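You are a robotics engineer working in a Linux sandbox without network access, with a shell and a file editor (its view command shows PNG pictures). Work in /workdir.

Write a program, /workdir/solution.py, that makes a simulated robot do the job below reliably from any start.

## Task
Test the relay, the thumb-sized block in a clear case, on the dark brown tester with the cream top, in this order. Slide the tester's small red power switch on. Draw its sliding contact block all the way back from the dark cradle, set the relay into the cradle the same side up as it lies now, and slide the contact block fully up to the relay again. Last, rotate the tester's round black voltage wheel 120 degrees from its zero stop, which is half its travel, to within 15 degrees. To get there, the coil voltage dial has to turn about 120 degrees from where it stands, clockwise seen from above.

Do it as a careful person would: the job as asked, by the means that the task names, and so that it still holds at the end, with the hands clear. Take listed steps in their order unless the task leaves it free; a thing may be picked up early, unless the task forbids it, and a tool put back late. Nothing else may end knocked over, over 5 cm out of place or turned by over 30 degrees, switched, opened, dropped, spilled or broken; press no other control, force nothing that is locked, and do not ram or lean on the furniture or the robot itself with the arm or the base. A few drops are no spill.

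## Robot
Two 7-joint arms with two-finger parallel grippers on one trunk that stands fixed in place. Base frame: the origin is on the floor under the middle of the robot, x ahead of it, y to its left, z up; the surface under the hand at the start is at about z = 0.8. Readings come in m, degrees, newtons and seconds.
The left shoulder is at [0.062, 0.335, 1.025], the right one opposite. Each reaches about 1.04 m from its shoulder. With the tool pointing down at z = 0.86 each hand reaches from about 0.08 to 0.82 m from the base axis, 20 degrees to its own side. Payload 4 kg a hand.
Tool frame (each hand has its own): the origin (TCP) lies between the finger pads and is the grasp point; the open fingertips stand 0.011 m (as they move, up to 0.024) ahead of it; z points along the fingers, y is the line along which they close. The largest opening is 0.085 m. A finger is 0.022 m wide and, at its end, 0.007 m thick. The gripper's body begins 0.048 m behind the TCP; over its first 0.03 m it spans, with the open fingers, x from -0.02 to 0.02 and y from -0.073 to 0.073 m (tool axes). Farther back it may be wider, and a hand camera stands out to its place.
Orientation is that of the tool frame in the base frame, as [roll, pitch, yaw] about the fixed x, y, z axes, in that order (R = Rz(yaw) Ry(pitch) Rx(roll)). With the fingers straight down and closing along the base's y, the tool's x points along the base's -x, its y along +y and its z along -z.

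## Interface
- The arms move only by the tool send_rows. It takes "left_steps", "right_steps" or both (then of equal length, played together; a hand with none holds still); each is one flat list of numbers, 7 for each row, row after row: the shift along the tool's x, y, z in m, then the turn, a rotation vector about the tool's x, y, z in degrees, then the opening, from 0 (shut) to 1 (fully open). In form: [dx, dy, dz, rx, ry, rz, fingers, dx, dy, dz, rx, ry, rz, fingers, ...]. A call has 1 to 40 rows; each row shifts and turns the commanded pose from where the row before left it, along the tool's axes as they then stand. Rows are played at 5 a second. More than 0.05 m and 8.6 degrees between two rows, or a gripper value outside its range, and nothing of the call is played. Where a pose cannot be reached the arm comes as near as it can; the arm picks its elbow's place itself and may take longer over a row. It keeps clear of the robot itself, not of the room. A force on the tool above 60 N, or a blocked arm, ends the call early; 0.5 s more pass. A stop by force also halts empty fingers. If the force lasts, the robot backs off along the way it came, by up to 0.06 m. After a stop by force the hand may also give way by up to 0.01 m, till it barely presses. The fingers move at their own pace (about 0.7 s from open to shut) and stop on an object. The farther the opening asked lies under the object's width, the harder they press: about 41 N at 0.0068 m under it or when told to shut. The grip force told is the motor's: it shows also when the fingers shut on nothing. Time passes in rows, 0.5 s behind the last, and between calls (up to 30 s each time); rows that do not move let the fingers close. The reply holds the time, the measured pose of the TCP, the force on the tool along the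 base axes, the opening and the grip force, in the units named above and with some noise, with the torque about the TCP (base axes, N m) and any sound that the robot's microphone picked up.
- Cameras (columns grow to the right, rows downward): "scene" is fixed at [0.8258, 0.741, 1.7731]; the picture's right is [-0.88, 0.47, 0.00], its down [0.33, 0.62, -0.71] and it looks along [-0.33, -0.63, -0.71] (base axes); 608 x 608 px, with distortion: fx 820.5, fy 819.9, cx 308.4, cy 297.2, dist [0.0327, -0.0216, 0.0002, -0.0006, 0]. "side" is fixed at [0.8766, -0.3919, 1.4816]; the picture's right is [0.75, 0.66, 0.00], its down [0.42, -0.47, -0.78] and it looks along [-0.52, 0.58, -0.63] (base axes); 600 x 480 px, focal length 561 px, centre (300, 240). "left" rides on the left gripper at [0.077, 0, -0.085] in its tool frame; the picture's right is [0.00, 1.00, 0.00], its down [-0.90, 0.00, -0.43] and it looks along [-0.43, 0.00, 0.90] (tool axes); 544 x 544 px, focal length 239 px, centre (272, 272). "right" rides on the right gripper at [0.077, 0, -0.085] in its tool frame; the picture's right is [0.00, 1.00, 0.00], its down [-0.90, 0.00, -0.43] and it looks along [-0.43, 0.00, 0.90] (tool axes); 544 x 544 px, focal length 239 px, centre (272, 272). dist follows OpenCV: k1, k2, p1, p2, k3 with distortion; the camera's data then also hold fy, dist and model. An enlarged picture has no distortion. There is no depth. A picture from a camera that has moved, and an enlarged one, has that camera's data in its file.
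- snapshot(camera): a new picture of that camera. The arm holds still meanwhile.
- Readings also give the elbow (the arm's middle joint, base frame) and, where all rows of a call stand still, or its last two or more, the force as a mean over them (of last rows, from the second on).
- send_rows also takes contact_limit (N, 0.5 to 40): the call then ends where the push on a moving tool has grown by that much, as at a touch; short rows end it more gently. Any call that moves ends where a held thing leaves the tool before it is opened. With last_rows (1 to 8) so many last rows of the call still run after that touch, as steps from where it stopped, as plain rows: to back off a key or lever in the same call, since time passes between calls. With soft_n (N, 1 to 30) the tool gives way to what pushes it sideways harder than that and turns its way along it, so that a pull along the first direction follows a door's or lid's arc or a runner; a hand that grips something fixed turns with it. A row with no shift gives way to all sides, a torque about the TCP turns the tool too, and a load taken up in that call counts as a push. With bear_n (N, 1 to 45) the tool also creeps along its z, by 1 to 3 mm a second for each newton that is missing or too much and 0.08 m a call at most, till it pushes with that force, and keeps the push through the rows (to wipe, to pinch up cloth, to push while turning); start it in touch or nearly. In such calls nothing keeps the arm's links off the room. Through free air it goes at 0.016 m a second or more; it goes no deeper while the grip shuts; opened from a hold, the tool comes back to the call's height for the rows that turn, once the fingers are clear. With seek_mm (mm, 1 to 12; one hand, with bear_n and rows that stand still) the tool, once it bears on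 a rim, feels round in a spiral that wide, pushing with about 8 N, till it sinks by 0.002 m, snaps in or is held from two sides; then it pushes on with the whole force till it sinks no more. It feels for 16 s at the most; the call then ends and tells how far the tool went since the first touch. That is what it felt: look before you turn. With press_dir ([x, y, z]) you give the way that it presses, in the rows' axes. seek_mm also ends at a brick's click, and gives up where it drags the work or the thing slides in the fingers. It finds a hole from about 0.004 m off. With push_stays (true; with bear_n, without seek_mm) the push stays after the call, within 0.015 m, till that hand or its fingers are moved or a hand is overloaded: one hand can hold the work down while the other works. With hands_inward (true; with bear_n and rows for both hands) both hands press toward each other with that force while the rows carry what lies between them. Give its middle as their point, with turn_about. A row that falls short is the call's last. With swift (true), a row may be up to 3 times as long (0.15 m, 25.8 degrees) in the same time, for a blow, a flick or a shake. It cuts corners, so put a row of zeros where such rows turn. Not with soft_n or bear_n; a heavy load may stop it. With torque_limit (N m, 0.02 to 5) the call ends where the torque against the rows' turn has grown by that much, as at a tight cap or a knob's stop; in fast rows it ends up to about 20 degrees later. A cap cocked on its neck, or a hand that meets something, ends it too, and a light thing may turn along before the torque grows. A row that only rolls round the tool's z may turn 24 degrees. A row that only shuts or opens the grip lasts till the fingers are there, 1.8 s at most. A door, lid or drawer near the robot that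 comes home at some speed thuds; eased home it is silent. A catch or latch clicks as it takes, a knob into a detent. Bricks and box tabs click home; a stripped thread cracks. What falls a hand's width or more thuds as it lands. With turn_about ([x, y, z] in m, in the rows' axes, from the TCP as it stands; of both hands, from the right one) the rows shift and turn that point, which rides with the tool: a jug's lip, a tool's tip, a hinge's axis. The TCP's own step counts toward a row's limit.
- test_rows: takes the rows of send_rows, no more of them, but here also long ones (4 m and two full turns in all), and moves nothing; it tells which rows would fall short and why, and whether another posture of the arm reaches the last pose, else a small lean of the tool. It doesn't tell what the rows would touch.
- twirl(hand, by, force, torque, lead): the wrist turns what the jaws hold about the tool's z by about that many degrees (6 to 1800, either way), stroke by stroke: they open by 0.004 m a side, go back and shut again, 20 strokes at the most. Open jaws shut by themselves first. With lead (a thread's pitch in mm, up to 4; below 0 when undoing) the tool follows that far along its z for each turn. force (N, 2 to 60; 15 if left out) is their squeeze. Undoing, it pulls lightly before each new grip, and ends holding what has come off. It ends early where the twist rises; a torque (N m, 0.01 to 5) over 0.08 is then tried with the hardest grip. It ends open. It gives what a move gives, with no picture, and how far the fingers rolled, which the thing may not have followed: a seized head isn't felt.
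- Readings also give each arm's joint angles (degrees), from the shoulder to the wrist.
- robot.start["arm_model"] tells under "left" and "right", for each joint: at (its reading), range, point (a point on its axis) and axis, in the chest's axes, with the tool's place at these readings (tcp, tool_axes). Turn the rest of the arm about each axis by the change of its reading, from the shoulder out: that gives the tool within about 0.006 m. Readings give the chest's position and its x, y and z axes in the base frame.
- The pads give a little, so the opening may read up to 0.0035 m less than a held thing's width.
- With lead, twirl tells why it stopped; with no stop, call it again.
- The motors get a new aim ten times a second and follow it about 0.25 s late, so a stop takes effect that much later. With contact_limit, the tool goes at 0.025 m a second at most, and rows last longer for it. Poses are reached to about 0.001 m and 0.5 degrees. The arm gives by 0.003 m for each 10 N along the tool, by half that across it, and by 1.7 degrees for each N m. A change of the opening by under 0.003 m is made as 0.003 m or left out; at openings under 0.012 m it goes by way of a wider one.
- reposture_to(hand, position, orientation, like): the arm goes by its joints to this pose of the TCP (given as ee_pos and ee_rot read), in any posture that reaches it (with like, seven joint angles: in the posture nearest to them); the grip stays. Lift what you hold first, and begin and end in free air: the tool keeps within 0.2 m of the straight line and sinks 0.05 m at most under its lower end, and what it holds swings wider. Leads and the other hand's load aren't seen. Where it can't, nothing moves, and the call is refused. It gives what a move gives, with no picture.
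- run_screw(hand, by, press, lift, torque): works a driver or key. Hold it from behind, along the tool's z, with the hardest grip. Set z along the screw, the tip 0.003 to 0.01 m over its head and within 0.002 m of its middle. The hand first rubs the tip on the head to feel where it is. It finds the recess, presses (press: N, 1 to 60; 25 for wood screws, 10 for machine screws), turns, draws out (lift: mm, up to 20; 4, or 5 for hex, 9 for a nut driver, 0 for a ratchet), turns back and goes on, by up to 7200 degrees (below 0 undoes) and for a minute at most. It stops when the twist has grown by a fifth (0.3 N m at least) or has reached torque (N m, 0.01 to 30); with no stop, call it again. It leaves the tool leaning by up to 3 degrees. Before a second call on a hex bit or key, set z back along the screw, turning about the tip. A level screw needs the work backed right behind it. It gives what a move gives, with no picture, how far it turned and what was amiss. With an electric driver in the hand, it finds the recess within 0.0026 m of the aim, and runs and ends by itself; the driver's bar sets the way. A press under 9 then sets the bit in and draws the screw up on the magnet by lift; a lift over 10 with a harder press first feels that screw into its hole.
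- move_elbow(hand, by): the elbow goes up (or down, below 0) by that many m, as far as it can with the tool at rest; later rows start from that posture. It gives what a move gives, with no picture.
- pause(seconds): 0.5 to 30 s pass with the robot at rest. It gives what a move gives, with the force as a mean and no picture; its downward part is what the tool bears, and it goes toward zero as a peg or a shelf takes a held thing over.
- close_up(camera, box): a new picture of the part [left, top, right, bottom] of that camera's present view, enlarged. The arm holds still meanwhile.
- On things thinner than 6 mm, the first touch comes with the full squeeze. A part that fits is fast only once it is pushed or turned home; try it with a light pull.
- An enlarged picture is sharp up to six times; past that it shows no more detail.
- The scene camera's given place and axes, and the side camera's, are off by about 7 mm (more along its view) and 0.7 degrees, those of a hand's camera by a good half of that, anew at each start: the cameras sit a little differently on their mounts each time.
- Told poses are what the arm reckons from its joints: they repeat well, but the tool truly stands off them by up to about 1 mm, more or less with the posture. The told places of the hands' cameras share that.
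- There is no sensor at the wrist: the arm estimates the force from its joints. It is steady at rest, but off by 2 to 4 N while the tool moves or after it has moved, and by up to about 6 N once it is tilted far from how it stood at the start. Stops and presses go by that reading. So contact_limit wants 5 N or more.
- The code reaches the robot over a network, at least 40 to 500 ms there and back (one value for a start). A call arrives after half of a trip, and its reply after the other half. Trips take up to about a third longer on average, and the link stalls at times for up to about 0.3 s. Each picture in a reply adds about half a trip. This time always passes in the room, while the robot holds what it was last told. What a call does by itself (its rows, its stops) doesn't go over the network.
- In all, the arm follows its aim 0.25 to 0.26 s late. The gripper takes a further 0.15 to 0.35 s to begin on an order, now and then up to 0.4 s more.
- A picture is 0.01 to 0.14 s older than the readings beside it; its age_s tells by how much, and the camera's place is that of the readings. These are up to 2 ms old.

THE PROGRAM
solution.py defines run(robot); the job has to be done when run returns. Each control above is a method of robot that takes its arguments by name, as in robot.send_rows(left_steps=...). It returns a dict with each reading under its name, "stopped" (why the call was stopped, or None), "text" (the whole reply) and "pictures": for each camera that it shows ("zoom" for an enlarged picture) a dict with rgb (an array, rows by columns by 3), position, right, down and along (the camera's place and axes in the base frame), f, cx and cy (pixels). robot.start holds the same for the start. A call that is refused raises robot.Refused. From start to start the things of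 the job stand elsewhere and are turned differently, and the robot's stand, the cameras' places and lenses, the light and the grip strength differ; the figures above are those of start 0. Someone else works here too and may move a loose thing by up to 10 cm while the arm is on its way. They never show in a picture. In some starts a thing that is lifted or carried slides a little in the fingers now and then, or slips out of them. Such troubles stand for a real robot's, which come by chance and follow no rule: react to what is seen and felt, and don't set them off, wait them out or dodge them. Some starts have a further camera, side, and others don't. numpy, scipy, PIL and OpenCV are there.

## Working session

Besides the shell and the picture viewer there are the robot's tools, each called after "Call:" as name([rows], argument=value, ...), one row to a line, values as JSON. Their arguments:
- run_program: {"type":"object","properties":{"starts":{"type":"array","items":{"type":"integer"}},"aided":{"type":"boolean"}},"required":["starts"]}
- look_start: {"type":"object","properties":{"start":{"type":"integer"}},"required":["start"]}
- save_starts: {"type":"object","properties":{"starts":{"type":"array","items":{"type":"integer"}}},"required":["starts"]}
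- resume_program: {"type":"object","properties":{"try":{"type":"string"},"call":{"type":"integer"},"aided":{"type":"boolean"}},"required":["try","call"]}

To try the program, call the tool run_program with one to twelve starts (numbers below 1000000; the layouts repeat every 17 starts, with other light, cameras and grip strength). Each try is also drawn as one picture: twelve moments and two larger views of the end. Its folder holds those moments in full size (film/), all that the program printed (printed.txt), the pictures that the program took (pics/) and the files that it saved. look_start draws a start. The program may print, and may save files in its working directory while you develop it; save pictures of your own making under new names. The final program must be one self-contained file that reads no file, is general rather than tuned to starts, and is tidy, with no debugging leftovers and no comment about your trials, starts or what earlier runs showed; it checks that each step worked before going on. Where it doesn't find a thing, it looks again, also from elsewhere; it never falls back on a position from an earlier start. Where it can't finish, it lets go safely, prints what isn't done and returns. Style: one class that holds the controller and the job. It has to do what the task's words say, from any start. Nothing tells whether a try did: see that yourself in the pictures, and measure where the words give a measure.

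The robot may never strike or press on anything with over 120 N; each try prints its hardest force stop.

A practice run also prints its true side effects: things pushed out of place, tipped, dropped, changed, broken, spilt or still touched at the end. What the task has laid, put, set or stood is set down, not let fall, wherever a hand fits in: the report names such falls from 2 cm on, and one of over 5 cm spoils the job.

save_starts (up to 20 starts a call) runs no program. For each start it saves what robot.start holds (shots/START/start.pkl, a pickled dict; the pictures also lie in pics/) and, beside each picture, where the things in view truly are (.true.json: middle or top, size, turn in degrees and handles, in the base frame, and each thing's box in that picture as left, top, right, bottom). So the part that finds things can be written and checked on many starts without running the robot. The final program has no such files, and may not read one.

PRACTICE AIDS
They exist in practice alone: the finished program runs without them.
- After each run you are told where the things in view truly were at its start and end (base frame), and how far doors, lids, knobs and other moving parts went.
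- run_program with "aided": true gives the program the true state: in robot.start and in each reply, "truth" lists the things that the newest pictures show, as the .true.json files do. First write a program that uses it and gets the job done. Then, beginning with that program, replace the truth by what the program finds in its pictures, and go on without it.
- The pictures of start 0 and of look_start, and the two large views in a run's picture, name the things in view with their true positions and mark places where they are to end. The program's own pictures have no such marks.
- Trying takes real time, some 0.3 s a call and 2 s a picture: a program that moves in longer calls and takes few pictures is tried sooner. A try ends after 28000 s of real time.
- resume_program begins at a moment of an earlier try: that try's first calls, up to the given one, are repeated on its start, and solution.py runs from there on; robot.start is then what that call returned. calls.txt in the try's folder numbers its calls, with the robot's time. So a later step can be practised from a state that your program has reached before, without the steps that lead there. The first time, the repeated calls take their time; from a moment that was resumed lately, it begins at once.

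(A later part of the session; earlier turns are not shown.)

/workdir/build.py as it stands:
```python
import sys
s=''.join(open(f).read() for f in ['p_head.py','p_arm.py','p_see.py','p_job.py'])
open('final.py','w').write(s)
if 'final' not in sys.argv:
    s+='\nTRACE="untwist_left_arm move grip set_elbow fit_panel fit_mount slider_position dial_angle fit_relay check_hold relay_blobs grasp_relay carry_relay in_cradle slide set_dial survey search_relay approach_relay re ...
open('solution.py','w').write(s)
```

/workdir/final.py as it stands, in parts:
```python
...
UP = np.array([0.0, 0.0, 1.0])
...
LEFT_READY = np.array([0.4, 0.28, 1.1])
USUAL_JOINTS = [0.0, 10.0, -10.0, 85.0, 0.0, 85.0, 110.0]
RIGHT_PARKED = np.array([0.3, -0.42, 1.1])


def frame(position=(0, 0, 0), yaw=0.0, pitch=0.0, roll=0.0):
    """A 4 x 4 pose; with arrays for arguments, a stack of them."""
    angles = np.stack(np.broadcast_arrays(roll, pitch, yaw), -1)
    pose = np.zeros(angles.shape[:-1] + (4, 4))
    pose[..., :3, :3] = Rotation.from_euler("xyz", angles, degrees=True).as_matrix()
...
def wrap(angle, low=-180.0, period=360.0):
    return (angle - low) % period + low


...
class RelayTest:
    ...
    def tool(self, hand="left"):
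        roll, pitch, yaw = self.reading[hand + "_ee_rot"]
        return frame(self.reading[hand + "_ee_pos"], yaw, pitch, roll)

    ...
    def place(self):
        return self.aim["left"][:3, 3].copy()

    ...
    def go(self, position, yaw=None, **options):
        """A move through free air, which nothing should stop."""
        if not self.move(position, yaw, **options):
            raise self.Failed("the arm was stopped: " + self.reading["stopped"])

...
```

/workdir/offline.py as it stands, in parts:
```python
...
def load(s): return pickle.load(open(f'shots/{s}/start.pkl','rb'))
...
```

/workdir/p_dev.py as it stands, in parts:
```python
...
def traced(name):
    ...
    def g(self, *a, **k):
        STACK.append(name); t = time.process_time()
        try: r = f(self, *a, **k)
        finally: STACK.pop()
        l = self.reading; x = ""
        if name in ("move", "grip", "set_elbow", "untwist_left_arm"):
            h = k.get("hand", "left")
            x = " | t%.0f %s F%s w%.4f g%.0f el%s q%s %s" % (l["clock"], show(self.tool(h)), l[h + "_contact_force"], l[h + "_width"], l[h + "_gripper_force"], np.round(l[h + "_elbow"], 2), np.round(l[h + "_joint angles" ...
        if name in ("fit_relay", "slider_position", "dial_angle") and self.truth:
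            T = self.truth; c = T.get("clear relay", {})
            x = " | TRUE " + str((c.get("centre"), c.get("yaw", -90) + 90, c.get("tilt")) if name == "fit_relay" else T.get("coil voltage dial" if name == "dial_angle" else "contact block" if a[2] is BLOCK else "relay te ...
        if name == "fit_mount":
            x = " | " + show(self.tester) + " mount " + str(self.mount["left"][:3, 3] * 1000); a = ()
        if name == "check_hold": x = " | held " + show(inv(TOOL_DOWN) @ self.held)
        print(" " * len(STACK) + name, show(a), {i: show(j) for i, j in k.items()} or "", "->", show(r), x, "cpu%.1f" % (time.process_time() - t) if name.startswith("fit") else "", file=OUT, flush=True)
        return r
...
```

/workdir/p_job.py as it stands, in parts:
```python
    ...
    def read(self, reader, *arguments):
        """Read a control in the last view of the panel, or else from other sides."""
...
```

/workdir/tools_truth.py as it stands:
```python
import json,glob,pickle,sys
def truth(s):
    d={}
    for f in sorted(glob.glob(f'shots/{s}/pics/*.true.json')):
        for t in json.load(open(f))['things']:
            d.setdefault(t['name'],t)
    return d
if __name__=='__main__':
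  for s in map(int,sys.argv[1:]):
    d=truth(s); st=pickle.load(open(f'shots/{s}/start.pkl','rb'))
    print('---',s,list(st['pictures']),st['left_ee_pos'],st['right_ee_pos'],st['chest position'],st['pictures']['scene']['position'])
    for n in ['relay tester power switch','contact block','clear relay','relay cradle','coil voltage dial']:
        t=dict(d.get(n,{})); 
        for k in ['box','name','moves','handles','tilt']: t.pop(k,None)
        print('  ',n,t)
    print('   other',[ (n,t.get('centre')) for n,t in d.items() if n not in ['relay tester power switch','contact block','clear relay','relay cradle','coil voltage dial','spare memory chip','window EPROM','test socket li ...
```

```bash
cd /workdir && tail -40 runs/015_start111/trace.txt | cut -c1-330; cat runs/015_start111/calls.txt | tail -15 | cut -c1-400
```

```text
 move ([0.5675 0.1778 0.9144], 90)  -> True  | t47 [567.0 178.1 914.9 y89.9 p-0.0] F[-1.5, -0.5, 1.2] w0.0160 g0 el[0.28 0.17 1.35] q[ 37  39  37  81 -24  68  93]  
 move ([0.5675 0.1778 0.912 ], None) {'rest': '3'} -> True  | t49 [567.0 177.9 912.0 y90.0 p0.0] F[-0.4, -0.3, 0.9] w0.0160 g0 el[0.28 0.17 1.35] q[ 37  40  37  81 -24  67  93]  
 move ([0.5675 0.1778 0.894 ]) {'step': '0.004', 'contact_limit': '8'} -> True  | t51 [567.7 177.1 893.8 y90.0 p0.0] F[-0.6, 1.8, 0.0] w0.0160 g0 el[0.29 0.16 1.34] q[ 38  41  37  83 -26  65  94]  
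 move ([0.5931 0.1778 0.894 ]) {'step': '0.0025'} -> True  | t54 [591.5 177.9 894.4 y90.0 p-0.1] F[-3.6, -0.5, -0.3] w0.0163 g2 el[0.3  0.17 1.33] q[ 35  44  36  77 -26  68  94]  
 move ([0.5871 0.1778 0.894 ]) {'step': '0.0025', 'rest': '1'} -> True  | t56 [589.0 177.6 893.5 y90.0 p-0.1] F[1.1, -0.9, 1.3] w0.0160 g0 el[0.3  0.17 1.33] q[ 36  43  36  78 -26  67  94]  
  move ([0.589  0.1776 0.9144]) {'step': '0.015', 'rest': '0'} -> True  | t57 [588.8 177.7 915.0 y90.0 p-0.1] F[0.5, -0.4, -1.5] w0.0160 g0 el[0.29 0.17 1.34] q[ 35  42  36  77 -25  70  93]  
  move ([0.5501 0.1598 0.9544], 90) {'tilt': '0', 'rest': '3'} -> True  | t59 [549.1 160.0 954.6 y90.0 p-0.0] F[0.1, -0.5, 0.2] w0.0853 g0 el[0.25 0.17 1.37] q[ 42  36  39  81 -23  71  89]  
  fit_panel (pic8, [550.1 129.8 839.4 y-0.0 p-0.0])  -> ([549.9 129.8 839.4 y-0.0 p-0.0], ., 0.9706)  cpu0.0
 survey (90)  -> None  
 slider_position (pic8, [549.9 129.8 839.4 y-0.0 p-0.0], contact block)  -> -0.00025  
slide (contact block, 0)  -> None  
  set_elbow (1.4)  -> None  | t61 [549.3 159.1 954.6 y90.0 p-0.0] F[0.9, -0.1, -0.9] w0.0853 g0 el[0.26 0.2  1.37] q[ 34  34  26  80 -15  70  83]  
   move ([0.5499 0.1598 0.9544], 90) {'tilt': '0', 'rest': '3'} -> True  | t63 [549.2 159.1 954.4 y90.0 p0.0] F[0.8, -0.1, -0.9] w0.0853 g0 el[0.26 0.2  1.37] q[ 34  34  26  80 -15  70  83]  
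   fit_panel (pic9, [549.9 129.8 839.4 y-0.0 p-0.0])  -> ([550.0 129.5 839.4 y0.0 p-0.0], ., 0.9632)  cpu0.0
  survey (90)  -> None  
  fit_relay (pic10, [518.5 177.5 842.4 y0.0 p-0.0], (45, 30, 1, 180, 1, 1))  -> (0.21504943, [505.4 170.7 842.7 y-91.8 p5.4])  cpu2.2
  relay_blobs (pic11, [0.48   0.     0.8014], 0.4)  -> ([0.72   0.206  0.8014], [0.368  0.2    0.8014], [0.472  0.272  0.8014])  
  fit_relay (pic12, [720.0 206.0 801.4 y-0.0 p-0.0], (18, 18, 0, 180, 0, 0))  -> (0.22254479, [719.6 189.7 801.4 y90.6 p-0.0])  cpu0.4
  fit_relay (pic13, [368.0 200.0 801.4 y-0.0 p-0.0], (18, 18, 0, 180, 0, 0))  -> (0.082409196, [376.1 197.1 801.4 y57.8 p-0.0])  cpu0.4
  fit_relay (pic14, [472.0 272.0 801.4 y-0.0 p-0.0], (18, 18, 0, 180, 0, 0))  -> (0.1944435, [456.6 261.4 801.4 y-0.0 p-0.0])  cpu0.4
  relay_blobs (pic15, [0.48   0.     0.8014], 0.4)  -> ([ 0.268  -0.088   0.8014], [ 0.622  -0.382   0.8014], [0.752  0.     0.8014])  
  fit_relay (pic16, [268.0 -88.0 801.4 y-0.0 p-0.0], (18, 18, 0, 180, 0, 0))  -> (0.7874197, [269.8 -83.6 801.4 y100.0 p-0.0])  cpu0.4
 search_relay ()  -> [269.8 -83.6 801.4 y100.0 p-0.0]  
 move ([0.4    0.1775 0.9544], 100) {'rest': '0'} -> True  | t72 [399.5 177.4 954.3 y100.1 p0.0] F[0.1, 0.4, -0.4] w0.0853 g0 el[0.14 0.25 1.43] q[ 46  15  27 109  -8  58  65]  
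 move ([0.4    0.1775 0.8614], None) {'rest': '0'} -> True  | t74 [399.4 178.5 861.5 y100.1 p0.1] F[1.2, -0.1, 0.1] w0.0853 g0 el[0.19 0.21 1.41] q[ 43  24  25 117 -15  42  72]  
 set_elbow (1.15)  -> None  | t78 [400.2 177.8 861.0 y100.0 p0.1] F[-1.6, -0.6, -1.1] w0.0853 g0 el[ 0.19 -0.05  1.15] q[ 74  72 106 118 -67  95 128]  
 move ([0.3739 0.1248 0.8615], 100)  -> True  | t80 [374.0 124.6 861.4 y100.1 p0.0] F[-0.6, 0.9, -0.1] w0.0853 g0 el[ 0.13 -0.07  1.13] q[ 82  74 108 117 -68  98 119]  
 move ([0.3481 0.0718 0.8615], 100)  -> True  | t81 [347.2 71.7 862.0 y100.0 p-0.0] F[0.4, -0.1, 0.7] w0.0853 g0 el[ 0.07 -0.08  1.14] q[ 90  73 106 115 -68  97 108]  
 move ([0.3222 0.0189 0.8614], 100)  -> True  | t83 [322.2 18.8 861.1 y100.1 p0.0] F[-0.6, 0.7, -0.8] w0.0853 g0 el[ 0.02 -0.08  1.13] q[ 97  75 106 111 -70  99  98]  
 move ([ 0.2963 -0.0341  0.8614], 100)  -> True  | t85 [295.7 -34.4 861.5 y100.0 p0.1] F[-0.5, -0.6, -1.8] w0.0853 g0 el[ 0.   -0.08  1.07] q[100  84 114 106 -76 110  90]  
 grip (0.085)  -> 0.0853  | t88 [291.4 -42.6 861.9 y100.1 p-0.0] F[2.3, 1.0, -0.6] w0.0853 g0 el[ 0.   -0.09  1.06] q[100  85 115 105 -78 112  89]  
release ()  -> None  
move ([0.3131 0.0013 0.8618], 100)  -> True  | t89 [313.2 1.4 860.9 y100.0 p-0.1] F[-0.8, -0.5, -0.4] w0.0853 g0 el[ 0.02 -0.08  1.1 ] q[ 98  79 109 110 -72 104  96]  
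move ([0.3348 0.0454 0.8617], 100)  -> True  | t91 [335.0 45.7 861.0 y100.1 p-0.1] F[0.5, 0.7, 0.1] w0.0853 g0 el[ 0.05 -0.08  1.13] q[ 94  74 106 114 -69  98 104]  
move ([0.3565 0.0894 0.8616], 100)  -> True  | t93 [356.7 89.2 861.3 y100.1 p-0.2] F[0.3, 0.5, 0.0] w0.0853 g0 el[ 0.09 -0.07  1.14] q[ 88  73 106 116 -68  96 112]  
move ([0.3783 0.1334 0.8615], 100)  -> True  | t94 [378.5 133.0 861.4 y100.0 p-0.0] F[-1.4, -0.7, 0.1] w0.0853 g0 el[ 0.13 -0.06  1.15] q[ 81  71 105 117 -66  94 119]  
move ([0.4    0.1775 0.8614], 100)  -> True  | t96 [400.2 177.3 861.4 y100.0 p-0.0] F[-1.1, -0.9, 1.1] w0.0853 g0 el[ 0.18 -0.05  1.16] q[ 74  70 104 118 -66  92 126]  
move ([0.4    0.1774 0.9144]) {'step': '0.015', 'rest': '0'} -> True  | t97 [400.4 177.6 915.0 y100.0 p-0.0] F[0.5, -1.0, -2.0] w0.0853 g0 el[ 0.17 -0.04  1.2 ] q[ 75  65 109 113 -59  96 124]  
set_elbow (1.4)  -> None  | t100 [400.7 177.7 914.9 y100.0 p-0.0] F[-0.2, 0.7, -0.1] w0.0853 g0 el[0.14 0.15 1.39] q[ 70  28  64 113 -30  58  88]  
move ([0.4001 0.1775 0.9894]) {'step': '0.015', 'rest': '0'} -> True  | t102 [400.7 177.0 990.0 y100.0 p-0.0] F[-0.9, -0.2, -0.1] w0.0853 g0 el[0.11 0.19 1.42] q[ 75  20  68 105 -20  68  80]  
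44 78.0 s move_elbow
45 79.6 s send_rows
46 81.2 s send_rows
47 82.8 s send_rows
48 85.1 s send_rows
49 86.2 s send_rows
50 87.8 s send_rows
51 89.4 s send_rows
52 91.0 s send_rows
53 92.6 s send_rows
54 94.2 s send_rows
55 95.8 s send_rows
56 97.4 s send_rows
57 100.2 s move_elbow
58 102.0 s send_rows
```

View /workdir/runs/015_start111/film.png

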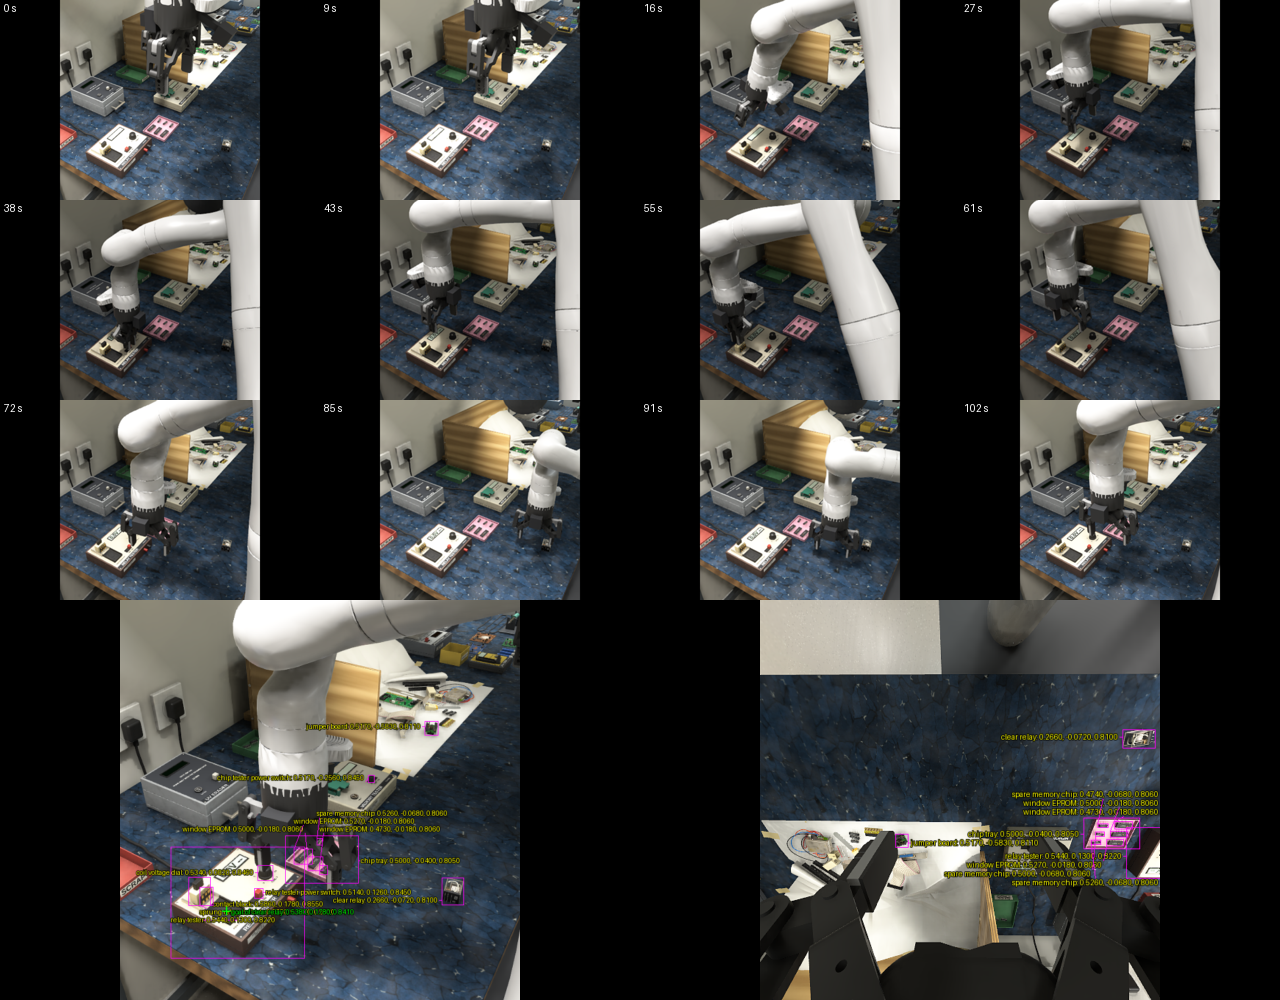

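```bash
cd /workdir && python3 - <<'E'
import pickle
s=pickle.load(open('shots/9/start.pkl','rb'))
for h in ('left','right'):
    m=s['arm_model'][h]
    print(h,{k:v for k,v in m.items() if k!='joints'} if isinstance(m,dict) else m)
    if 'joints' in m:
        for j in m['joints']: print(j)
E
grep -n -A16 "search_relay" runs/009_start9/trace.txt | cut -c1-250 | head -40; ls *.py
```

```text
left {'at': [127.0, -25.3, 80.44, 87.53, 25.35, 96.22, 135.37], 'range': [[-175.0, 175.0], [-126.0, 126.0], [-175.0, 175.0], [2.0, 145.0], [-175.0, 175.0], [-117.0, 117.0], [-175.0, 175.0]], 'point': [[0.06, 0.33, -0.1284], [0.0643, 0.3268, 0.0], [0.1235, 0.3947, 0.1902], [0.1733, 0.4627, 0.3831], [0.3166, 0.3133, 0.4087], [0.3914, 0.2392, 0.4203], [0.392, 0.2395, 0.2528]], 'axis': [[0.0, 0.0, -1.0], [0.7987, -0.6018, 0.0], [0.2572, 0.3414, 0.9041], [0.6691, 0.6121, -0.4215], [0.7077, -0.6979, 0.1099], [0.7018, 0.7123, 0.0044], [0.0042, 0.0021, -1.0]], 'slides': [False, False, False, False, False, False, False], 'tcp': [0.3926, 0.2398, 0.1108], 'tool_axes': [[-1.0, -0.0009, -0.0042], [-0.0009, 1.0, 0.0021], [0.0042, 0.0021, -1.0]]}
right {'at': [-0.09, 28.86, -37.56, 63.75, 17.12, 92.48, 146.86], 'range': [[-175.0, 175.0], [-126.0, 126.0], [-175.0, 175.0], [2.0, 145.0], [-175.0, 175.0], [-117.0, 117.0], [-175.0, 175.0]], 'point': [[0.06, -0.33, -0.1284], [0.06, -0.3354, 0.0], [0.1615, -0.3419, 0.1842], [0.2597, -0.337, 0.3704], [0.4308, -0.2183, 0.3814], [0.5193, -0.1603, 0.3861], [0.5193, -0.1601, 0.2187]], 'axis': [[0.0, 0.0, 1.0], [0.0016, 1.0, 0.0], [-0.4827, 0.0008, -0.8758], [-0.5326, 0.7935, 0.2943], [-0.837, -0.5455, -0.0441], [-0.546, 0.8378, 0.0003], [-0.0005, -0.0007, 1.0]], 'slides': [False, False, False, False, False, False, False], 'tcp': [0.5194, -0.16, 0.0766], 'tool_axes':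 [[-1.0, 0.0007, -0.0005], [0.0007, 1.0, 0.0007], [0.0005, 0.0007, -1.0]]}
49: search_relay ()  -> [264.3 -70.3 799.2 y100.8 p-0.0]  
50- move ([0.4    0.1796 0.9523], 100.8) {'rest': '0'} -> True  | t61 [399.1 180.1 951.7 y100.6 p-0.2] F[1.6, 0.6, 0.6] w0.0850 g0 el[0.17 0.31 1.43] q[ 14  15 -11 108   3  57  52]  
51- move ([0.4    0.1796 0.8592], None) {'rest': '0'} -> True  | t62 [400.0 179.7 858.8 y100.6 p-0.1] F[0.1, 1.5, 0.5] w0.0850 g0 el[0.23 0.29 1.41] q[ 16  24 -10 116   6  40  50]  
52- set_elbow (1.15)  -> None  | t66 [400.5 180.2 858.7 y100.7 p0.1] F[0.7, 2.1, 0.8] w0.0850 g0 el[0.42 0.49 1.16] q[-22  72 -99 115  70  91 -15]  
53- move ([0.373  0.129  0.8591], 100.7)  -> True  | t67 [373.6 129.0 858.8 y100.6 p0.1] F[1.0, 1.3, -0.1] w0.0850 g0 el[0.44 0.44 1.17] q[-14  71 -98 115  69  89 -23]  
54- move ([0.3459 0.0783 0.8591], 100.7)  -> True  | t69 [345.7 78.3 859.2 y100.6 p0.2] F[0.1, 1.0, -0.5] w0.0850 g0 el[0.45 0.37 1.18] q[ -5  70 -96 113  69  87 -30]  
55- set_elbow (1.15)  -> None  | t70 [345.6 78.4 859.0 y100.6 p0.1] F[-0.4, 1.0, -0.2] w0.0850 g0 el[0.46 0.37 1.16] q[ -4  72 -98 113  70  90 -31]  
56- move ([0.3189 0.0276 0.8591], 100.7)  -> True  | t71 [319.2 27.7 859.0 y100.6 p0.1] F[0.8, 1.4, -1.2] w0.0850 g0 el[0.46 0.31 1.17] q[  5  71 -96 110  70  89 -36]  
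57- move ([ 0.2919 -0.0231  0.8591], 100.7)  -> True  | t72 [292.0 -23.2 859.0 y100.6 p0.2] F[0.6, 0.8, -0.4] w0.0850 g0 el[0.45 0.25 1.17] q[ 14  71 -94 105  70  89 -40]  
58- move ([ 0.2649 -0.0738  0.8592], 100.8)  -> True  | t74 [264.9 -74.1 859.1 y101.0 p0.1] F[0.9, 1.3, -0.3] w0.0850 g0 el[0.43 0.19 1.17] q[ 22  71 -92  99  71  89 -42]  
59- fit_relay (pic11, [264.3 -70.3 799.2 y100.7 p-0.0], (12, 12, 0, 180, 0))  -> (0.70483035, [266.2 -72.3 799.2 y100.0 p-0.0])  | TRUE ([0.266, -0.072, 0.81], 101.0, 0) cpu0.3
60-approach_relay ()  -> None  
61- move ([ 0.2668 -0.0757  0.8528], 100) {'rest': '4'} -> True  | t76 [267.5 -75.5 852.3 y100.2 p-0.0] F[1.2, 1.4, 0.1] w0.0446 g0 el[0.43 0.19 1.16] q[ 22  71 -91  99  71  88 -41]  
62- move ([ 0.2668 -0.0757  0.8288]) {'step': '0.004', 'contact_limit': '8'} -> True  | t78 [267.0 -75.7 828.7 y100.2 p-0.0] F[0.7, 0.4, 0.9] w0.0446 g0 el[0.44 0.19 1.15] q[ 22  74 -90 101  74  87 -42]  
63- grip (0.0184)  -> 0.0266  | t80 [267.1 -75.7 828.9 y100.2 p-0.0] F[0.7, 1.1, 0.5] w0.0266 g26 el[0.44 0.19 1.15] q[ 22  74 -90 100  74  87 -42]  
64-grasp_relay ()  -> True  
65- move ([ 0.2671 -0.0757  0.8489], 100.1)  -> True  | t81 [267.2 -75.3 848.9 y100.2 p-0.0] F[0.9, 0.1, -0.8] w0.0266 g26 el[0.43 0.19 1.16] q[ 22  72 -91 100  72  88 -41]  
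base.py
base2.py
build.py
ds.py
e1.py
e2.py
e3.py
e4.py
e5.py
final.py
fitpanel.py
geo.py
lampfit.py
lampstarts.py
meas.py
meas2.py
mont.py
offline.py
p_arm.py
p_dev.py
p_head.py
p_job.py
p_see.py
p_see_old.py
sheet.py
solution.py
t1.py
t10.py
t11.py
t12.py
t13.py
t14.py
t15.py
t16.py
t17.py
t18.py
t2.py
t3.py
t4.py
t5.py
t6.py
t7.py
t8.py
t9.py
tools_truth.py
```

```bash
cd /workdir && for r in runs/014_* runs/015_*; do python3 - $r <<'E'
import re,sys,numpy as np
q=[];el=[]
for l in open(sys.argv[1]+'/trace.txt'):
    if "'hand': 'right'" in l: continue
    m=re.search(r'el\[([^\]]*)\] q\[([^\]]*)\]',l)
    if m: q.append([int(v) for v in m[2].split()]); el.append([float(v) for v in m[1].split()])
q=np.array(q);el=np.array(el)
print(sys.argv[1][5:],q.min(0),q.max(0),el[:,2].min())
E
done
```

```text
014_start101 [ -6  12 -35  48  -7  36 -23] [ 34  52  10 118  33  89 152] 1.29
014_start102 [-14  13 -97  25  -9  49 -23] [ 31  78  11  99  77  96 156] 1.12
014_start103 [ 10   0 -38  49 -33  34 -25] [ 63  54  45 120  31 100 156] 1.28
014_start104 [-15  16 -96  50  -3  47 -26] [ 28  78   4 104  78  95 155] 1.12
014_start105 [ 18   3  -2  38 -81  55 -47] [ 71  78  95  87   7 100 149] 1.1
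014_start106 [-56  20 -94  49  -8  31 -39] [ 33  57  11 128  57  97 155] 1.26
014_start107 [-14   5 -98  50 -10  46 -22] [ 33  76  13 105  75  94 157] 1.13
014_start108 [-14   4 -97  50 -34  44  -6] [ 49  74  46 105  74 103 159] 1.14
014_start109 [  4   6 -20  50 -74  46 -16] [ 82  76 102 107  23  97 162] 1.12
015_start110 [ -45   13 -101   51  -18   44  -34] [ 40  79  23 111  77  98 157] 1.11
015_start111 [ 28  -4  13  70 -78  41   7] [100  85 115 118   1 112 166] 1.06
015_start112 [-22   1 -98  56 -36  44   1] [ 47  77  49 108  77 100 162] 1.12
015_start113 [-14  11 -91  29 -32  50 -22] [ 47  73  42  94  73  93 158] 1.15
015_start114 [ -5   2 -20  50 -20  34 -18] [ 43  50  27 120  26  96 168] 1.3
015_start115 [-15  15 -96  50  -5  46 -24] [ 30  75   7 104  74  95 159] 1.14
015_start116 [-14   5 -99  50  -7  46 -22] [ 32  78  10 112  76  95 156] 1.12
015_start117 [-15  11 -96  49  -6  44 -65] [ 31  75   8 105  75  93 155] 1.14
```

```bash
cd /workdir && for r in runs/014_* runs/015_*; do python3 - $r <<'E'
import re,sys,numpy as np
from tools_truth import truth
s=int(sys.argv[1].split('start')[1]); c=truth(s%17).get('clear relay',{}).get('centre')
L=open(sys.argv[1]+'/trace.txt').read().split('\n')
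i=[k for k,l in enumerate(L) if 'search_relay ()' in l][0]
m=re.search(r'\| t\S+ \[(\S+) (\S+) (\S+).*el\[([^\]]*)\] q\[([^\]]*)\]',L[i+1])
p=np.array([float(m[k]) for k in (1,2)])/1000; el=np.array(m[4].split(),float)[:2]; sh=np.array([.06,.33])
d=(p-sh)/np.linalg.norm(p-sh); side=d[0]*(el-sh)[1]-d[1]*(el-sh)[0]
ap=[l for l in L if l.strip().startswith('grasp_relay')]
print(s,c,L[i].split('->')[1].strip(),'side %.3f'%side,m[5],'grasps',len(ap), 'searches',sum('search_relay ()' in l for l in L))
E
done; sed -n '/def hover/,/def approach_relay/p' p_job.py; sed -n '/def untwist/,/def park/p' p_arm.py; grep -h untwist runs/01[45]*/trace.txt | cut -c1-200
```

```text
101 [0.282, 0.038, 0.81] [282.4 20.5 799.8 y29.4 p-0.0] side 0.065   7  26 -29  95  14  62 111 grasps 1 searches 1
102 [0.323, -0.064, 0.81] [337.2 -45.5 800.2 y6.2 p-0.0] side 0.096   1  33 -39  86  22  68 131 grasps 1 searches 1
103 [0.294, 0.049, 0.81] [288.0 44.7 799.7 y-100.7 p-0.0] side -0.029 40 23 17 96 -7 62 81 grasps 1 searches 1
104 [0.419, -0.161, 0.81] [413.6 -154.9 800.5 y-103.5 p-0.0] side 0.051  11  24 -23  96  10  62  67 grasps 1 searches 1
105 [0.514, -0.176, 0.81] [518.6 -176.1 800.1 y100.6 p-0.0] side -0.021 37 34 10 77 -6 69 53 grasps 1 searches 1
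106 [0.28, 0.101, 0.81] [267.9 96.1 799.7 y-117.5 p-0.0] side 0.065   7  26 -29  95  14  62  78 grasps 1 searches 1
107 [0.335, -0.002, 0.81] [318.6 -12.4 799.7 y-132.5 p-0.0] side 0.052  10  25 -24  95  11  62  95 grasps 1 searches 1
108 [0.326, -0.05, 0.81] [321.1 -48.8 800.5 y6.2 p-0.0] side 0.029  21  23  -8  96   4  61 143 grasps 1 searches 1
109 [0.414, 0.064, 0.81] [417.5 72.7 799.6 y-13.8 p-0.0] side -0.038 42 23 21 97 -9 62 -4 grasps 1 searches 1
110 [0.255, -0.021, 0.81] [238.4 -24.8 799.9 y50.7 p-0.0] side 0.079   4  27 -34  95  17  64  87 grasps 1 searches 1
111 [0.266, -0.072, 0.81] [269.8 -83.6 801.4 y100.0 p-0.0] side -0.040  46  15  27 109  -8  58  65 grasps 0 searches 1
112 [0.445, -0.103, 0.81] [442.1 -102.8 800.2 y39.4 p-0.0] side -0.018  30  20  12 100  -4  60 124 grasps 1 searches 1
113 [0.337, -0.137, 0.81] [335.8 -134.1 801.1 y-160.0 p-0.0] side 0.082   5  32 -31  86  17  67 121 grasps 1 searches 1
114 [0.326, 0.093, 0.81] [341.6 107.0 799.7 y-156.9 p-0.0] side 0.052  14  24 -20  95   9  62 121 grasps 1 searches 1
115 [0.33, -0.135, 0.81] [329.6 -134.3 799.3 y-116.2 p-0.0] side 0.051  12  24 -21  96  10  62  80 grasps 1 searches 1
116 [0.266, -0.009, 0.81] [264.5 -10.4 799.7 y37.1 p-0.0] side 0.065   8  25 -27  95  13  63 104 grasps 1 searches 1
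117 [0.402, 0.033, 0.81] [403.0 42.1 799.9 y-36.2 p-0.0] side 0.016 25 22 -3 96  1 61  8 grasps 1 searches 1
    def hover(self, position, yaw):
        """Bring the open hand over a place on the bench or the tester."""
        self.opening["left"] = FULL_OPENING
        if self.over_tester(position, 0.05):
            self.back_to_tester()
            self.go(np.array([*position[:2], self.tester[2, 3] + 0.075]), yaw)
            return
        if self.over_tester(self.place, 0.05):
            gate = carry(self.tester, GATE)
            self.rise_to(self.tester[2, 3] + 0.075)
            self.go(np.array([*gate[:2], self.place[2]]), yaw, rest=0)
            self.go(gate + 0.06 * UP, rest=0)
        above = self.ground(position) + 0.06 * UP
        self.rise_to(above[2])
        if not self.travel(above, yaw):
            raise self.Failed("the arm met something on its way to the relay")

    def approach_relay(self):
    def untwist_left_arm(self):
        """Bring the left arm out of a mirrored posture, whose joint limits lie in the way."""
        if np.abs(np.subtract(self.reading["left_joint angles"], USUAL_JOINTS)).max() > 90:
            self.reading = self.robot.reposture_to(hand="left", position=LEFT_READY.tolist(),
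                                                   orientation=[180.0, 0.0, -135.0], like=USUAL_JOINTS)
            self.aim["left"] = self.tool()

    def park_right_arm(self):
untwist_left_arm ()  -> None  | t8 [418.8 189.1 1119.6 y-0.1 p-0.0] F[0.5, -0.7, 1.6] w0.0851 g0 el[0.15 0.34 1.44] q[ -6  12 -35  81   7  89 152]  
untwist_left_arm ()  -> None  | t8 [420.4 186.3 1125.7 y-0.0 p-0.0] F[0.1, -0.4, 0.0] w0.0851 g0 el[0.15 0.35 1.44] q[ -8  13 -39  80   8  90 150]  
untwist_left_arm ()  -> None  | t7 [329.1 182.0 1188.7 y-0.0 p-0.0] F[0.5, 0.2, 0.7] w0.0851 g0 el[0.06 0.34 1.45] q[ 28   0   0  81   0 100 152]  
untwist_left_arm ()  -> None  | t7 [424.0 178.7 1104.6 y0.1 p0.2] F[-0.5, 0.2, -1.0] w0.0851 g0 el[0.17 0.36 1.43] q[-12  16 -48  82  12  87 145]  
untwist_left_arm ()  -> None  | t7 [342.7 155.2 1191.2 y0.1 p0.0] F[0.8, 1.0, 0.3] w0.0852 g0 el[0.08 0.32 1.44] q[ 30   3  -2  77   0 100 148]  
untwist_left_arm ()  -> None  | t9 [376.7 263.7 1151.6 y0.0 p-0.0] F[-0.2, -0.2, 0.5] w0.0852 g0 el[0.13 0.45 1.42] q[-56  20 -94  84  20  97 144]  
untwist_left_arm ()  -> None  | t14 [399.8 280.1 1100.3 y45.1 p0.1] F[-0.2, 0.7, 1.4] w0.0851 g0 el[0.09 0.34 1.44] q[-10   5 -20  92   2  84 125]  
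untwist_left_arm ()  -> None  | t7 [344.5 151.5 1206.1 y-0.0 p0.1] F[-0.1, -0.6, -0.9] w0.0851 g0 el[0.09 0.32 1.45] q[ 32   4   0  73   0 103 148]  
untwist_left_arm ()  -> None  | t8 [396.7 231.1 1172.6 y-0.1 p-0.0] F[0.1, 0.4, -0.2] w0.0850 g0 el[0.1  0.33 1.44] q[  4   6 -15  77   2  97 162]  
untwist_left_arm ()  -> None  | t8 [387.1 246.2 1150.7 y-0.0 p-0.0] F[-1.9, -1.0, 0.6] w0.0852 g0 el[0.11 0.4  1.44] q[-45  13 -74  82  12  94 152]  
untwist_left_arm ()  -> None  | t9 [314.6 206.2 1201.7 y-0.1 p0.1] F[1.2, 0.4, 1.1] w0.0853 g0 el[0.04 0.35 1.44] q[ 40  -4  13  82   1 102 153]  
untwist_left_arm ()  -> None  | t7 [336.5 168.2 1189.8 y-0.1 p-0.0] F[1.0, 0.4, 1.0] w0.0853 g0 el[0.07 0.33 1.44] q[ 31   1   1  79   0 100 150]  
untwist_left_arm ()  -> None  | t6 [416.1 197.6 1138.7 y-0.1 p0.1] F[-0.2, 0.0, 0.8] w0.0850 g0 el[0.14 0.34 1.44] q[ -2  11 -28  79   5  92 155]  
untwist_left_arm ()  -> None  | t9 [376.1 263.6 1170.0 y-0.0 p-0.0] F[-0.4, 0.1, 0.0] w0.0852 g0 el[0.07 0.34 1.44] q[ -5   2 -17  82   0  96 168]  
untwist_left_arm ()  -> None  | t7 [425.7 174.3 1152.4 y-0.1 p0.1] F[-0.5, -1.9, 0.0] w0.0853 g0 el[0.16 0.35 1.43] q[ -6  15 -40  73  10  95 148]  
untwist_left_arm ()  -> None  | t15 [400.2 280.0 1100.1 y45.0 p-0.2] F[0.3, 1.4, 1.1] w0.0853 g0 el[0.09 0.34 1.44] q[-13   5 -23  91   2  84 125]  
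untwist_left_arm ()  -> None  | t9 [410.4 205.5 1141.9 y-0.1 p-0.1] F[1.3, -0.6, -0.8] w0.0852 g0 el[0.13 0.35 1.44] q[-11  11 -38  79   6  92 154]  
```

```bash
cd /workdir && python3 - <<'E'
def sub(f,a,b):
    s=open(f).read(); assert s.count(a)==1,(f,a,s.count(a)); open(f,'w').write(s.replace(a,b))
sub('p_arm.py','''    def untwist_left_arm(self):
        """Bring the left arm out of a mirrored posture, whose joint limits lie in the way."""
        if np.abs(np.subtract(self.reading["left_joint angles"], USUAL_JOINTS)).max() > 90:
            self.reading = self.robot.reposture_to(hand="left", position=LEFT_READY.tolist(),
                                                   orientation=[180.0, 0.0, -135.0], like=USUAL_JOINTS)
            self.aim["left"] = self.tool()
''','''    def take_posture(self, position, yaw, joints):
        """Go by the joints to a pose of the left hand, in the posture nearest to the given one."""
        self.reading = self.robot.reposture_to(hand="left", position=position.tolist(),
                                               orientation=[180.0, 0.0, float(wrap(yaw + 180))],
                                               like=joints.tolist())
        self.aim["left"] = self.tool()

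    def untwist_left_arm(self):
        """Bring the left arm out of a mirrored posture, whose joint limits lie in the way."""
        if np.abs(self.reading["left_joint angles"] - USUAL_JOINTS).max() > 90:
            self.take_posture(LEFT_READY, 45.0, USUAL_JOINTS)

    def swing_elbow_out(self):
        """Put the left elbow on its outer side, so that it ducks away from the trunk."""
        joints = np.array(self.reading["left_joint angles"])
        excess = joints[2] - OUTER_SWIVEL
        if excess > 15:
            self.take_posture(self.place, self.yaw, joints - excess * SWIVEL)
''')
sub('p_head.py','''USUAL_JOINTS = [0.0, 10.0, -10.0, 85.0, 0.0, 85.0, 110.0]
RIGHT_PARKED = np.array([0.3, -0.42, 1.1])
''','''RIGHT_PARKED = np.array([0.3, -0.42, 1.1])

# The left arm's joints: a handy posture, and how they go with the third as the elbow swings round.
USUAL_JOINTS = np.array([0.0, 10.0, -10.0, 85.0, 0.0, 85.0, 110.0])
SWIVEL = np.array([0.7, 0.0, 1.0, 0.0, -0.4, 0.0, 0.6])
OUTER_SWIVEL = -30.0
''')
sub('p_job.py','''            self.go(np.array([*gate[:2], self.place[2]]), yaw, rest=0)
            self.go(gate + 0.06 * UP, rest=0)
''','''            self.go(np.array([*gate[:2], self.place[2]]), yaw, rest=0)
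            self.swing_elbow_out()
            self.go(gate + 0.06 * UP, rest=0)
''')
sub('build.py','untwist_left_arm move','untwist_left_arm take_posture move')
sub('p_dev.py','"set_elbow", "untwist_left_arm")','"set_elbow", "untwist_left_arm", "take_posture")')
E
python3 build.py && python3 -c "import ast;ast.parse(open('/workdir/solution.py').read())" && grep -n "swing_elbow_out\|take_posture" final.py
```

```text
239:    def take_posture(self, position, yaw, joints):
249:            self.take_posture(LEFT_READY, 45.0, USUAL_JOINTS)
251:    def swing_elbow_out(self):
256:            self.take_posture(self.place, self.yaw, joints - excess * SWIVEL)
728:            self.swing_elbow_out()
```

Call:
run_program(starts=[111,105,109])

```text
start 111: the program ran to its end; ended at 189 s after 102 calls; force stops 0; side effects: none; picture: runs/016_start111/film.png
truly, at the start (base frame, m): relay tester power switch middle [0.514, 0.138, 0.845], slid to 0.0 (shut 0.0, open 0.012); contact block middle [0.567, 0.178, 0.855], slid to 0.0195 (shut 0.0, open 0.02); clear relay middle [0.266, -0.072, 0.81], turned 11.0 degrees; relay cradle top [0.538, 0.178, 0.841], turned -90.0 degrees; coil voltage dial middle [0.534, 0.082, 0.846], turned to 0.0 degrees (shut 0.0, open 240.0); test socket lid middle [0.563, -0.194, 0.853], turned to -0.0 degrees (shut 0.0, open 105.0); chip tester test key middle [0.518, -0.188, 0.84], slid to -0.0 (shut 0.0, open 0.002); spare memory chip middle [0.526, -0.068, 0.806], turned -82.0 degrees; spare memory chip middle [0.5, -0.068, 0.806], turned -98.0 degrees; window EPROM middle [0.527, -0.018, 0.806], turned -94.0 degrees; spare memory chip middle [0.474, -0.068, 0.806], turned -90.0 degrees; chip tray middle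 [0.5, -0.04, 0.805], turned -90.0 degrees; window EPROM middle [0.5, -0.018, 0.806], turned -89.0 degrees; window EPROM middle [0.473, -0.018, 0.806], turned -94.0 degrees; chip tester power switch middle [0.517, -0.256, 0.845], slid to 0.0 (shut 0.0, open 0.012); chip tester middle [0.545, -0.23, 0.828], turned -90.0 degrees
truly, at the end (base frame, m): relay tester power switch middle [0.514, 0.126, 0.845], slid to 0.012 (shut 0.0, open 0.012); contact block middle [0.567, 0.178, 0.855], slid to 0.0194 (shut 0.0, open 0.02); clear relay middle [0.535, 0.178, 0.851], turned -90.0 degrees; relay cradle top [0.538, 0.178, 0.841], turned -90.0 degrees; coil voltage dial middle [0.534, 0.082, 0.846], turned to 119.6 degrees (shut 0.0, open 240.0); sprung relay contacts middle [0.558, 0.177, 0.852], slid to 0.0018 (shut 0.0, open 0.004); relay tester middle [0.544, 0.13, 0.822], turned -90.0 degrees; window EPROM middle [0.527, -0.018, 0.806], turned -94.0 degrees; window EPROM middle [0.5, -0.018, 0.806], turned -89.0 degrees; window EPROM middle [0.473, -0.018, 0.806], turned -94.0 degrees; chip tray middle [0.5, -0.04, 0.805], turned -90.0 degrees; spare memory chip middle [0.526, -0.068, 0.806], turned -82.0 degrees; spare memory chip middle [0.5, -0.068, 0.806], turned -98.0 degrees; UV eraser start key middle [0.757, -0.008, 0.874], slid to -0.0 (shut 0.0, open 0.002); spare memory chip middle [0.474, -0.068, 0.806], turned -90.0 degrees; red scrap tray middle [0.8, 0.195, 0.813], turned -90.0 degrees
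truly, parts that move: relay tester power switch slides from 0 (shut) to 12 (open) mm: 0 at the start, 0 to 12 on the way, 12 at the end; contact block slides from 0 (shut) to 20 (open) mm: 19.5 at the start, -0 to 19.5 on the way, 19.4 at the end; coil voltage dial turns from 0 (shut) to 240 (open) degrees: 0 at the start, 0 to 119.6 on the way, 119.6 at the end; test socket lid turns from 0 (shut) to 105 (open) degrees: -0 at the start, -0 to -0 on the way, -0 at the end; chip tester test key slides from 0 (shut) to 2 (open) mm: -0 at the start, -0 to -0 on the way, -0 at the end; chip tester power switch slides from 0 (shut) to 12 (open) mm: 0 at the start, 0 to 0 on the way, 0 at the end; UV eraser power switch slides from 0 (shut) to 12 (open) mm: 0 at the start, 0 to 0 on the way, 0 at the end; UV eraser start key slides from 0 (shut) to 2 (open) mm: -0 at the start, -0 to -0 on the way, -0 at the end
The relay is in the tester, the power is on and the dial is set.

start 105: the program ran to its end; ended at 167 s after 107 calls; force stops 0; side effects: none; picture: runs/016_start105/film.png
truly, at the start (base frame, m): relay tester power switch middle [0.619, 0.108, 0.845], slid to 0.0 (shut 0.0, open 0.012); contact block middle [0.628, 0.173, 0.855], slid to 0.0195 (shut 0.0, open 0.02); clear relay middle [0.514, -0.176, 0.81], turned 10.0 degrees; relay cradle top [0.608, 0.153, 0.841], turned -45.0 degrees; coil voltage dial middle [0.673, 0.082, 0.846], turned to 0.0 degrees (shut 0.0, open 240.0); sprung relay contacts middle [0.621, 0.165, 0.852], slid to -0.0 (shut 0.0, open 0.004)
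truly, at the end (base frame, m): relay tester power switch middle [0.628, 0.099, 0.845], slid to 0.012 (shut 0.0, open 0.012); contact block middle [0.628, 0.173, 0.855], slid to 0.0194 (shut 0.0, open 0.02); clear relay middle [0.606, 0.151, 0.851], turned -45.0 degrees; relay cradle top [0.608, 0.153, 0.841], turned -45.0 degrees; coil voltage dial middle [0.673, 0.082, 0.846], turned to 120.9 degrees (shut 0.0, open 240.0); sprung relay contacts middle [0.622, 0.166, 0.852], slid to 0.0018 (shut 0.0, open 0.004); relay tester middle [0.646, 0.123, 0.822], turned -45.0 degrees; window EPROM middle [0.739, 0.007, 0.806], turned -48.0 degrees; window EPROM middle [0.72, -0.012, 0.806], turned -44.0 degrees; window EPROM middle [0.701, -0.032, 0.806], turned -49.0 degrees; chip tray middle [0.735, -0.028, 0.805], turned -45.0 degrees; spare memory chip middle [0.774, -0.029, 0.806], turned -37.0 degrees; spare memory chip middle [0.755, -0.048, 0.806], turned -53.0 degrees; UV eraser start key middle [0.894, 0.176, 0.874], slid to -0.0 (shut 0.0, open 0.002); spare memory chip middle [0.737, -0.066, 0.806], turned -45.0 degrees; red scrap tray middle [0.781, 0.35, 0.813], turned -45.0 degrees
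truly, parts that move: relay tester power switch slides from 0 (shut) to 12 (open) mm: 0 at the start, 0 to 12 on the way, 12 at the end; contact block slides from 0 (shut) to 20 (open) mm: 19.5 at the start, -0 to 19.5 on the way, 19.4 at the end; coil voltage dial turns from 0 (shut) to 240 (open) degrees: 0 at the start, 0 to 121.2 on the way, 120.9 at the end; sprung relay contacts slides from 0 (shut) to 4 (open) mm: -0 at the start, -0 to 1.9 on the way, 1.8 at the end; UV eraser start key slides from 0 (shut) to 2 (open) mm: -0 at the start, -0 to -0 on the way, -0 at the end; UV eraser power switch slides from 0 (shut) to 12 (open) mm: 0 at the start, 0 to 0 on the way, 0 at the end; eraser drawer slides from 0 (shut) to 100 (open) mm: 0 at the start, 0 to 0 on the way, 0 at the end; chip tester test key slides from 0 (shut) to 2 (open) mm: -0 at the start, -0 to -0 on the way, -0 at the end
The relay is in the tester, the power is on and the dial is set.

start 109: the program ran to its end; ended at 165 s after 91 calls; force stops 0; side effects: none; picture: runs/016_start109/film.png
truly, at the start (base frame, m): relay tester power switch middle [0.564, 0.088, 0.845], slid to 0.0 (shut 0.0, open 0.012); contact block middle [0.617, 0.128, 0.855], slid to 0.0195 (shut 0.0, open 0.02); clear relay middle [0.414, 0.064, 0.81], turned -104.0 degrees; relay cradle top [0.588, 0.128, 0.841], turned -90.0 degrees; coil voltage dial middle [0.584, 0.032, 0.846], turned to 0.0 degrees (shut 0.0, open 240.0); window EPROM middle [0.523, -0.068, 0.806], turned -94.0 degrees; spare memory chip middle [0.524, -0.118, 0.806], turned -90.0 degrees; window EPROM middle [0.55, -0.068, 0.806], turned -89.0 degrees; spare memory chip middle [0.55, -0.118, 0.806],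 turned -98.0 degrees; chip tray middle [0.55, -0.09, 0.805], turned -90.0 degrees; window EPROM middle [0.577, -0.068, 0.806], turned -94.0 degrees; spare memory chip middle [0.576, -0.118, 0.806], turned -82.0 degrees; chip tester test key middle [0.568, -0.238, 0.84], slid to -0.0 (shut 0.0, open 0.002); test socket lid middle [0.613, -0.244, 0.853], turned to -0.0 degrees (shut 0.0, open 105.0); relay tester middle [0.594, 0.08, 0.822], turned -90.0 degrees; sprung relay contacts middle [0.606, 0.127, 0.852], slid to -0.0 (shut 0.0, open 0.004)
truly, at the end (base frame, m): relay tester power switch middle [0.564, 0.076, 0.845], slid to 0.012 (shut 0.0, open 0.012); contact block middle [0.617, 0.128, 0.855], slid to 0.0194 (shut 0.0, open 0.02); clear relay middle [0.585, 0.128, 0.851], turned -90.0 degrees; relay cradle top [0.588, 0.128, 0.841], turned -90.0 degrees; coil voltage dial middle [0.584, 0.032, 0.846], turned to 119.4 degrees (shut 0.0, open 240.0); sprung relay contacts middle [0.608, 0.127, 0.852], slid to 0.0018 (shut 0.0, open 0.004); relay tester middle [0.594, 0.08, 0.822], turned -90.0 degrees; window EPROM middle [0.577, -0.068, 0.806], turned -94.0 degrees; window EPROM middle [0.55, -0.068, 0.806], turned -89.0 degrees; window EPROM middle [0.523, -0.068, 0.806], turned -94.0 degrees; chip tray middle [0.55, -0.09, 0.805], turned -90.0 degrees; spare memory chip middle [0.576, -0.118, 0.806], turned -82.0 degrees; spare memory chip middle [0.55, -0.118, 0.806], turned -98.0 degrees; spare memory chip middle [0.524, -0.118, 0.806], turned -90.0 degrees; red scrap tray middle [0.85, 0.145, 0.813], turned -90.0 degrees; relay tester cord middle [0.874, 0.056, 0.816]
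truly, parts that move: relay tester power switch slides from 0 (shut) to 12 (open) mm: 0 at the start, 0 to 12 on the way, 12 at the end; contact block slides from 0 (shut) to 20 (open) mm: 19.5 at the start, -0 to 19.5 on the way, 19.4 at the end; coil voltage dial turns from 0 (shut) to 240 (open) degrees: 0 at the start, 0 to 119.8 on the way, 119.4 at the end; chip tester test key slides from 0 (shut) to 2 (open) mm: -0 at the start, -0 to -0 on the way, -0 at the end; test socket lid turns from 0 (shut) to 105 (open) degrees: -0 at the start, -0 to -0 on the way, -0 at the end; sprung relay contacts slides from 0 (shut) to 4 (open) mm: -0 at the start, -0 to 1.9 on the way, 1.8 at the end; chip tester power switch slides from 0 (shut) to 12 (open) mm: 0 at the start, 0 to 0 on the way, 0 at the end; UV eraser start key slides from 0 (shut) to 2 (open) mm: -0 at the start, -0 to -0 on the way, -0 at the end
The relay is in the tester, the power is on and the dial is set.
```

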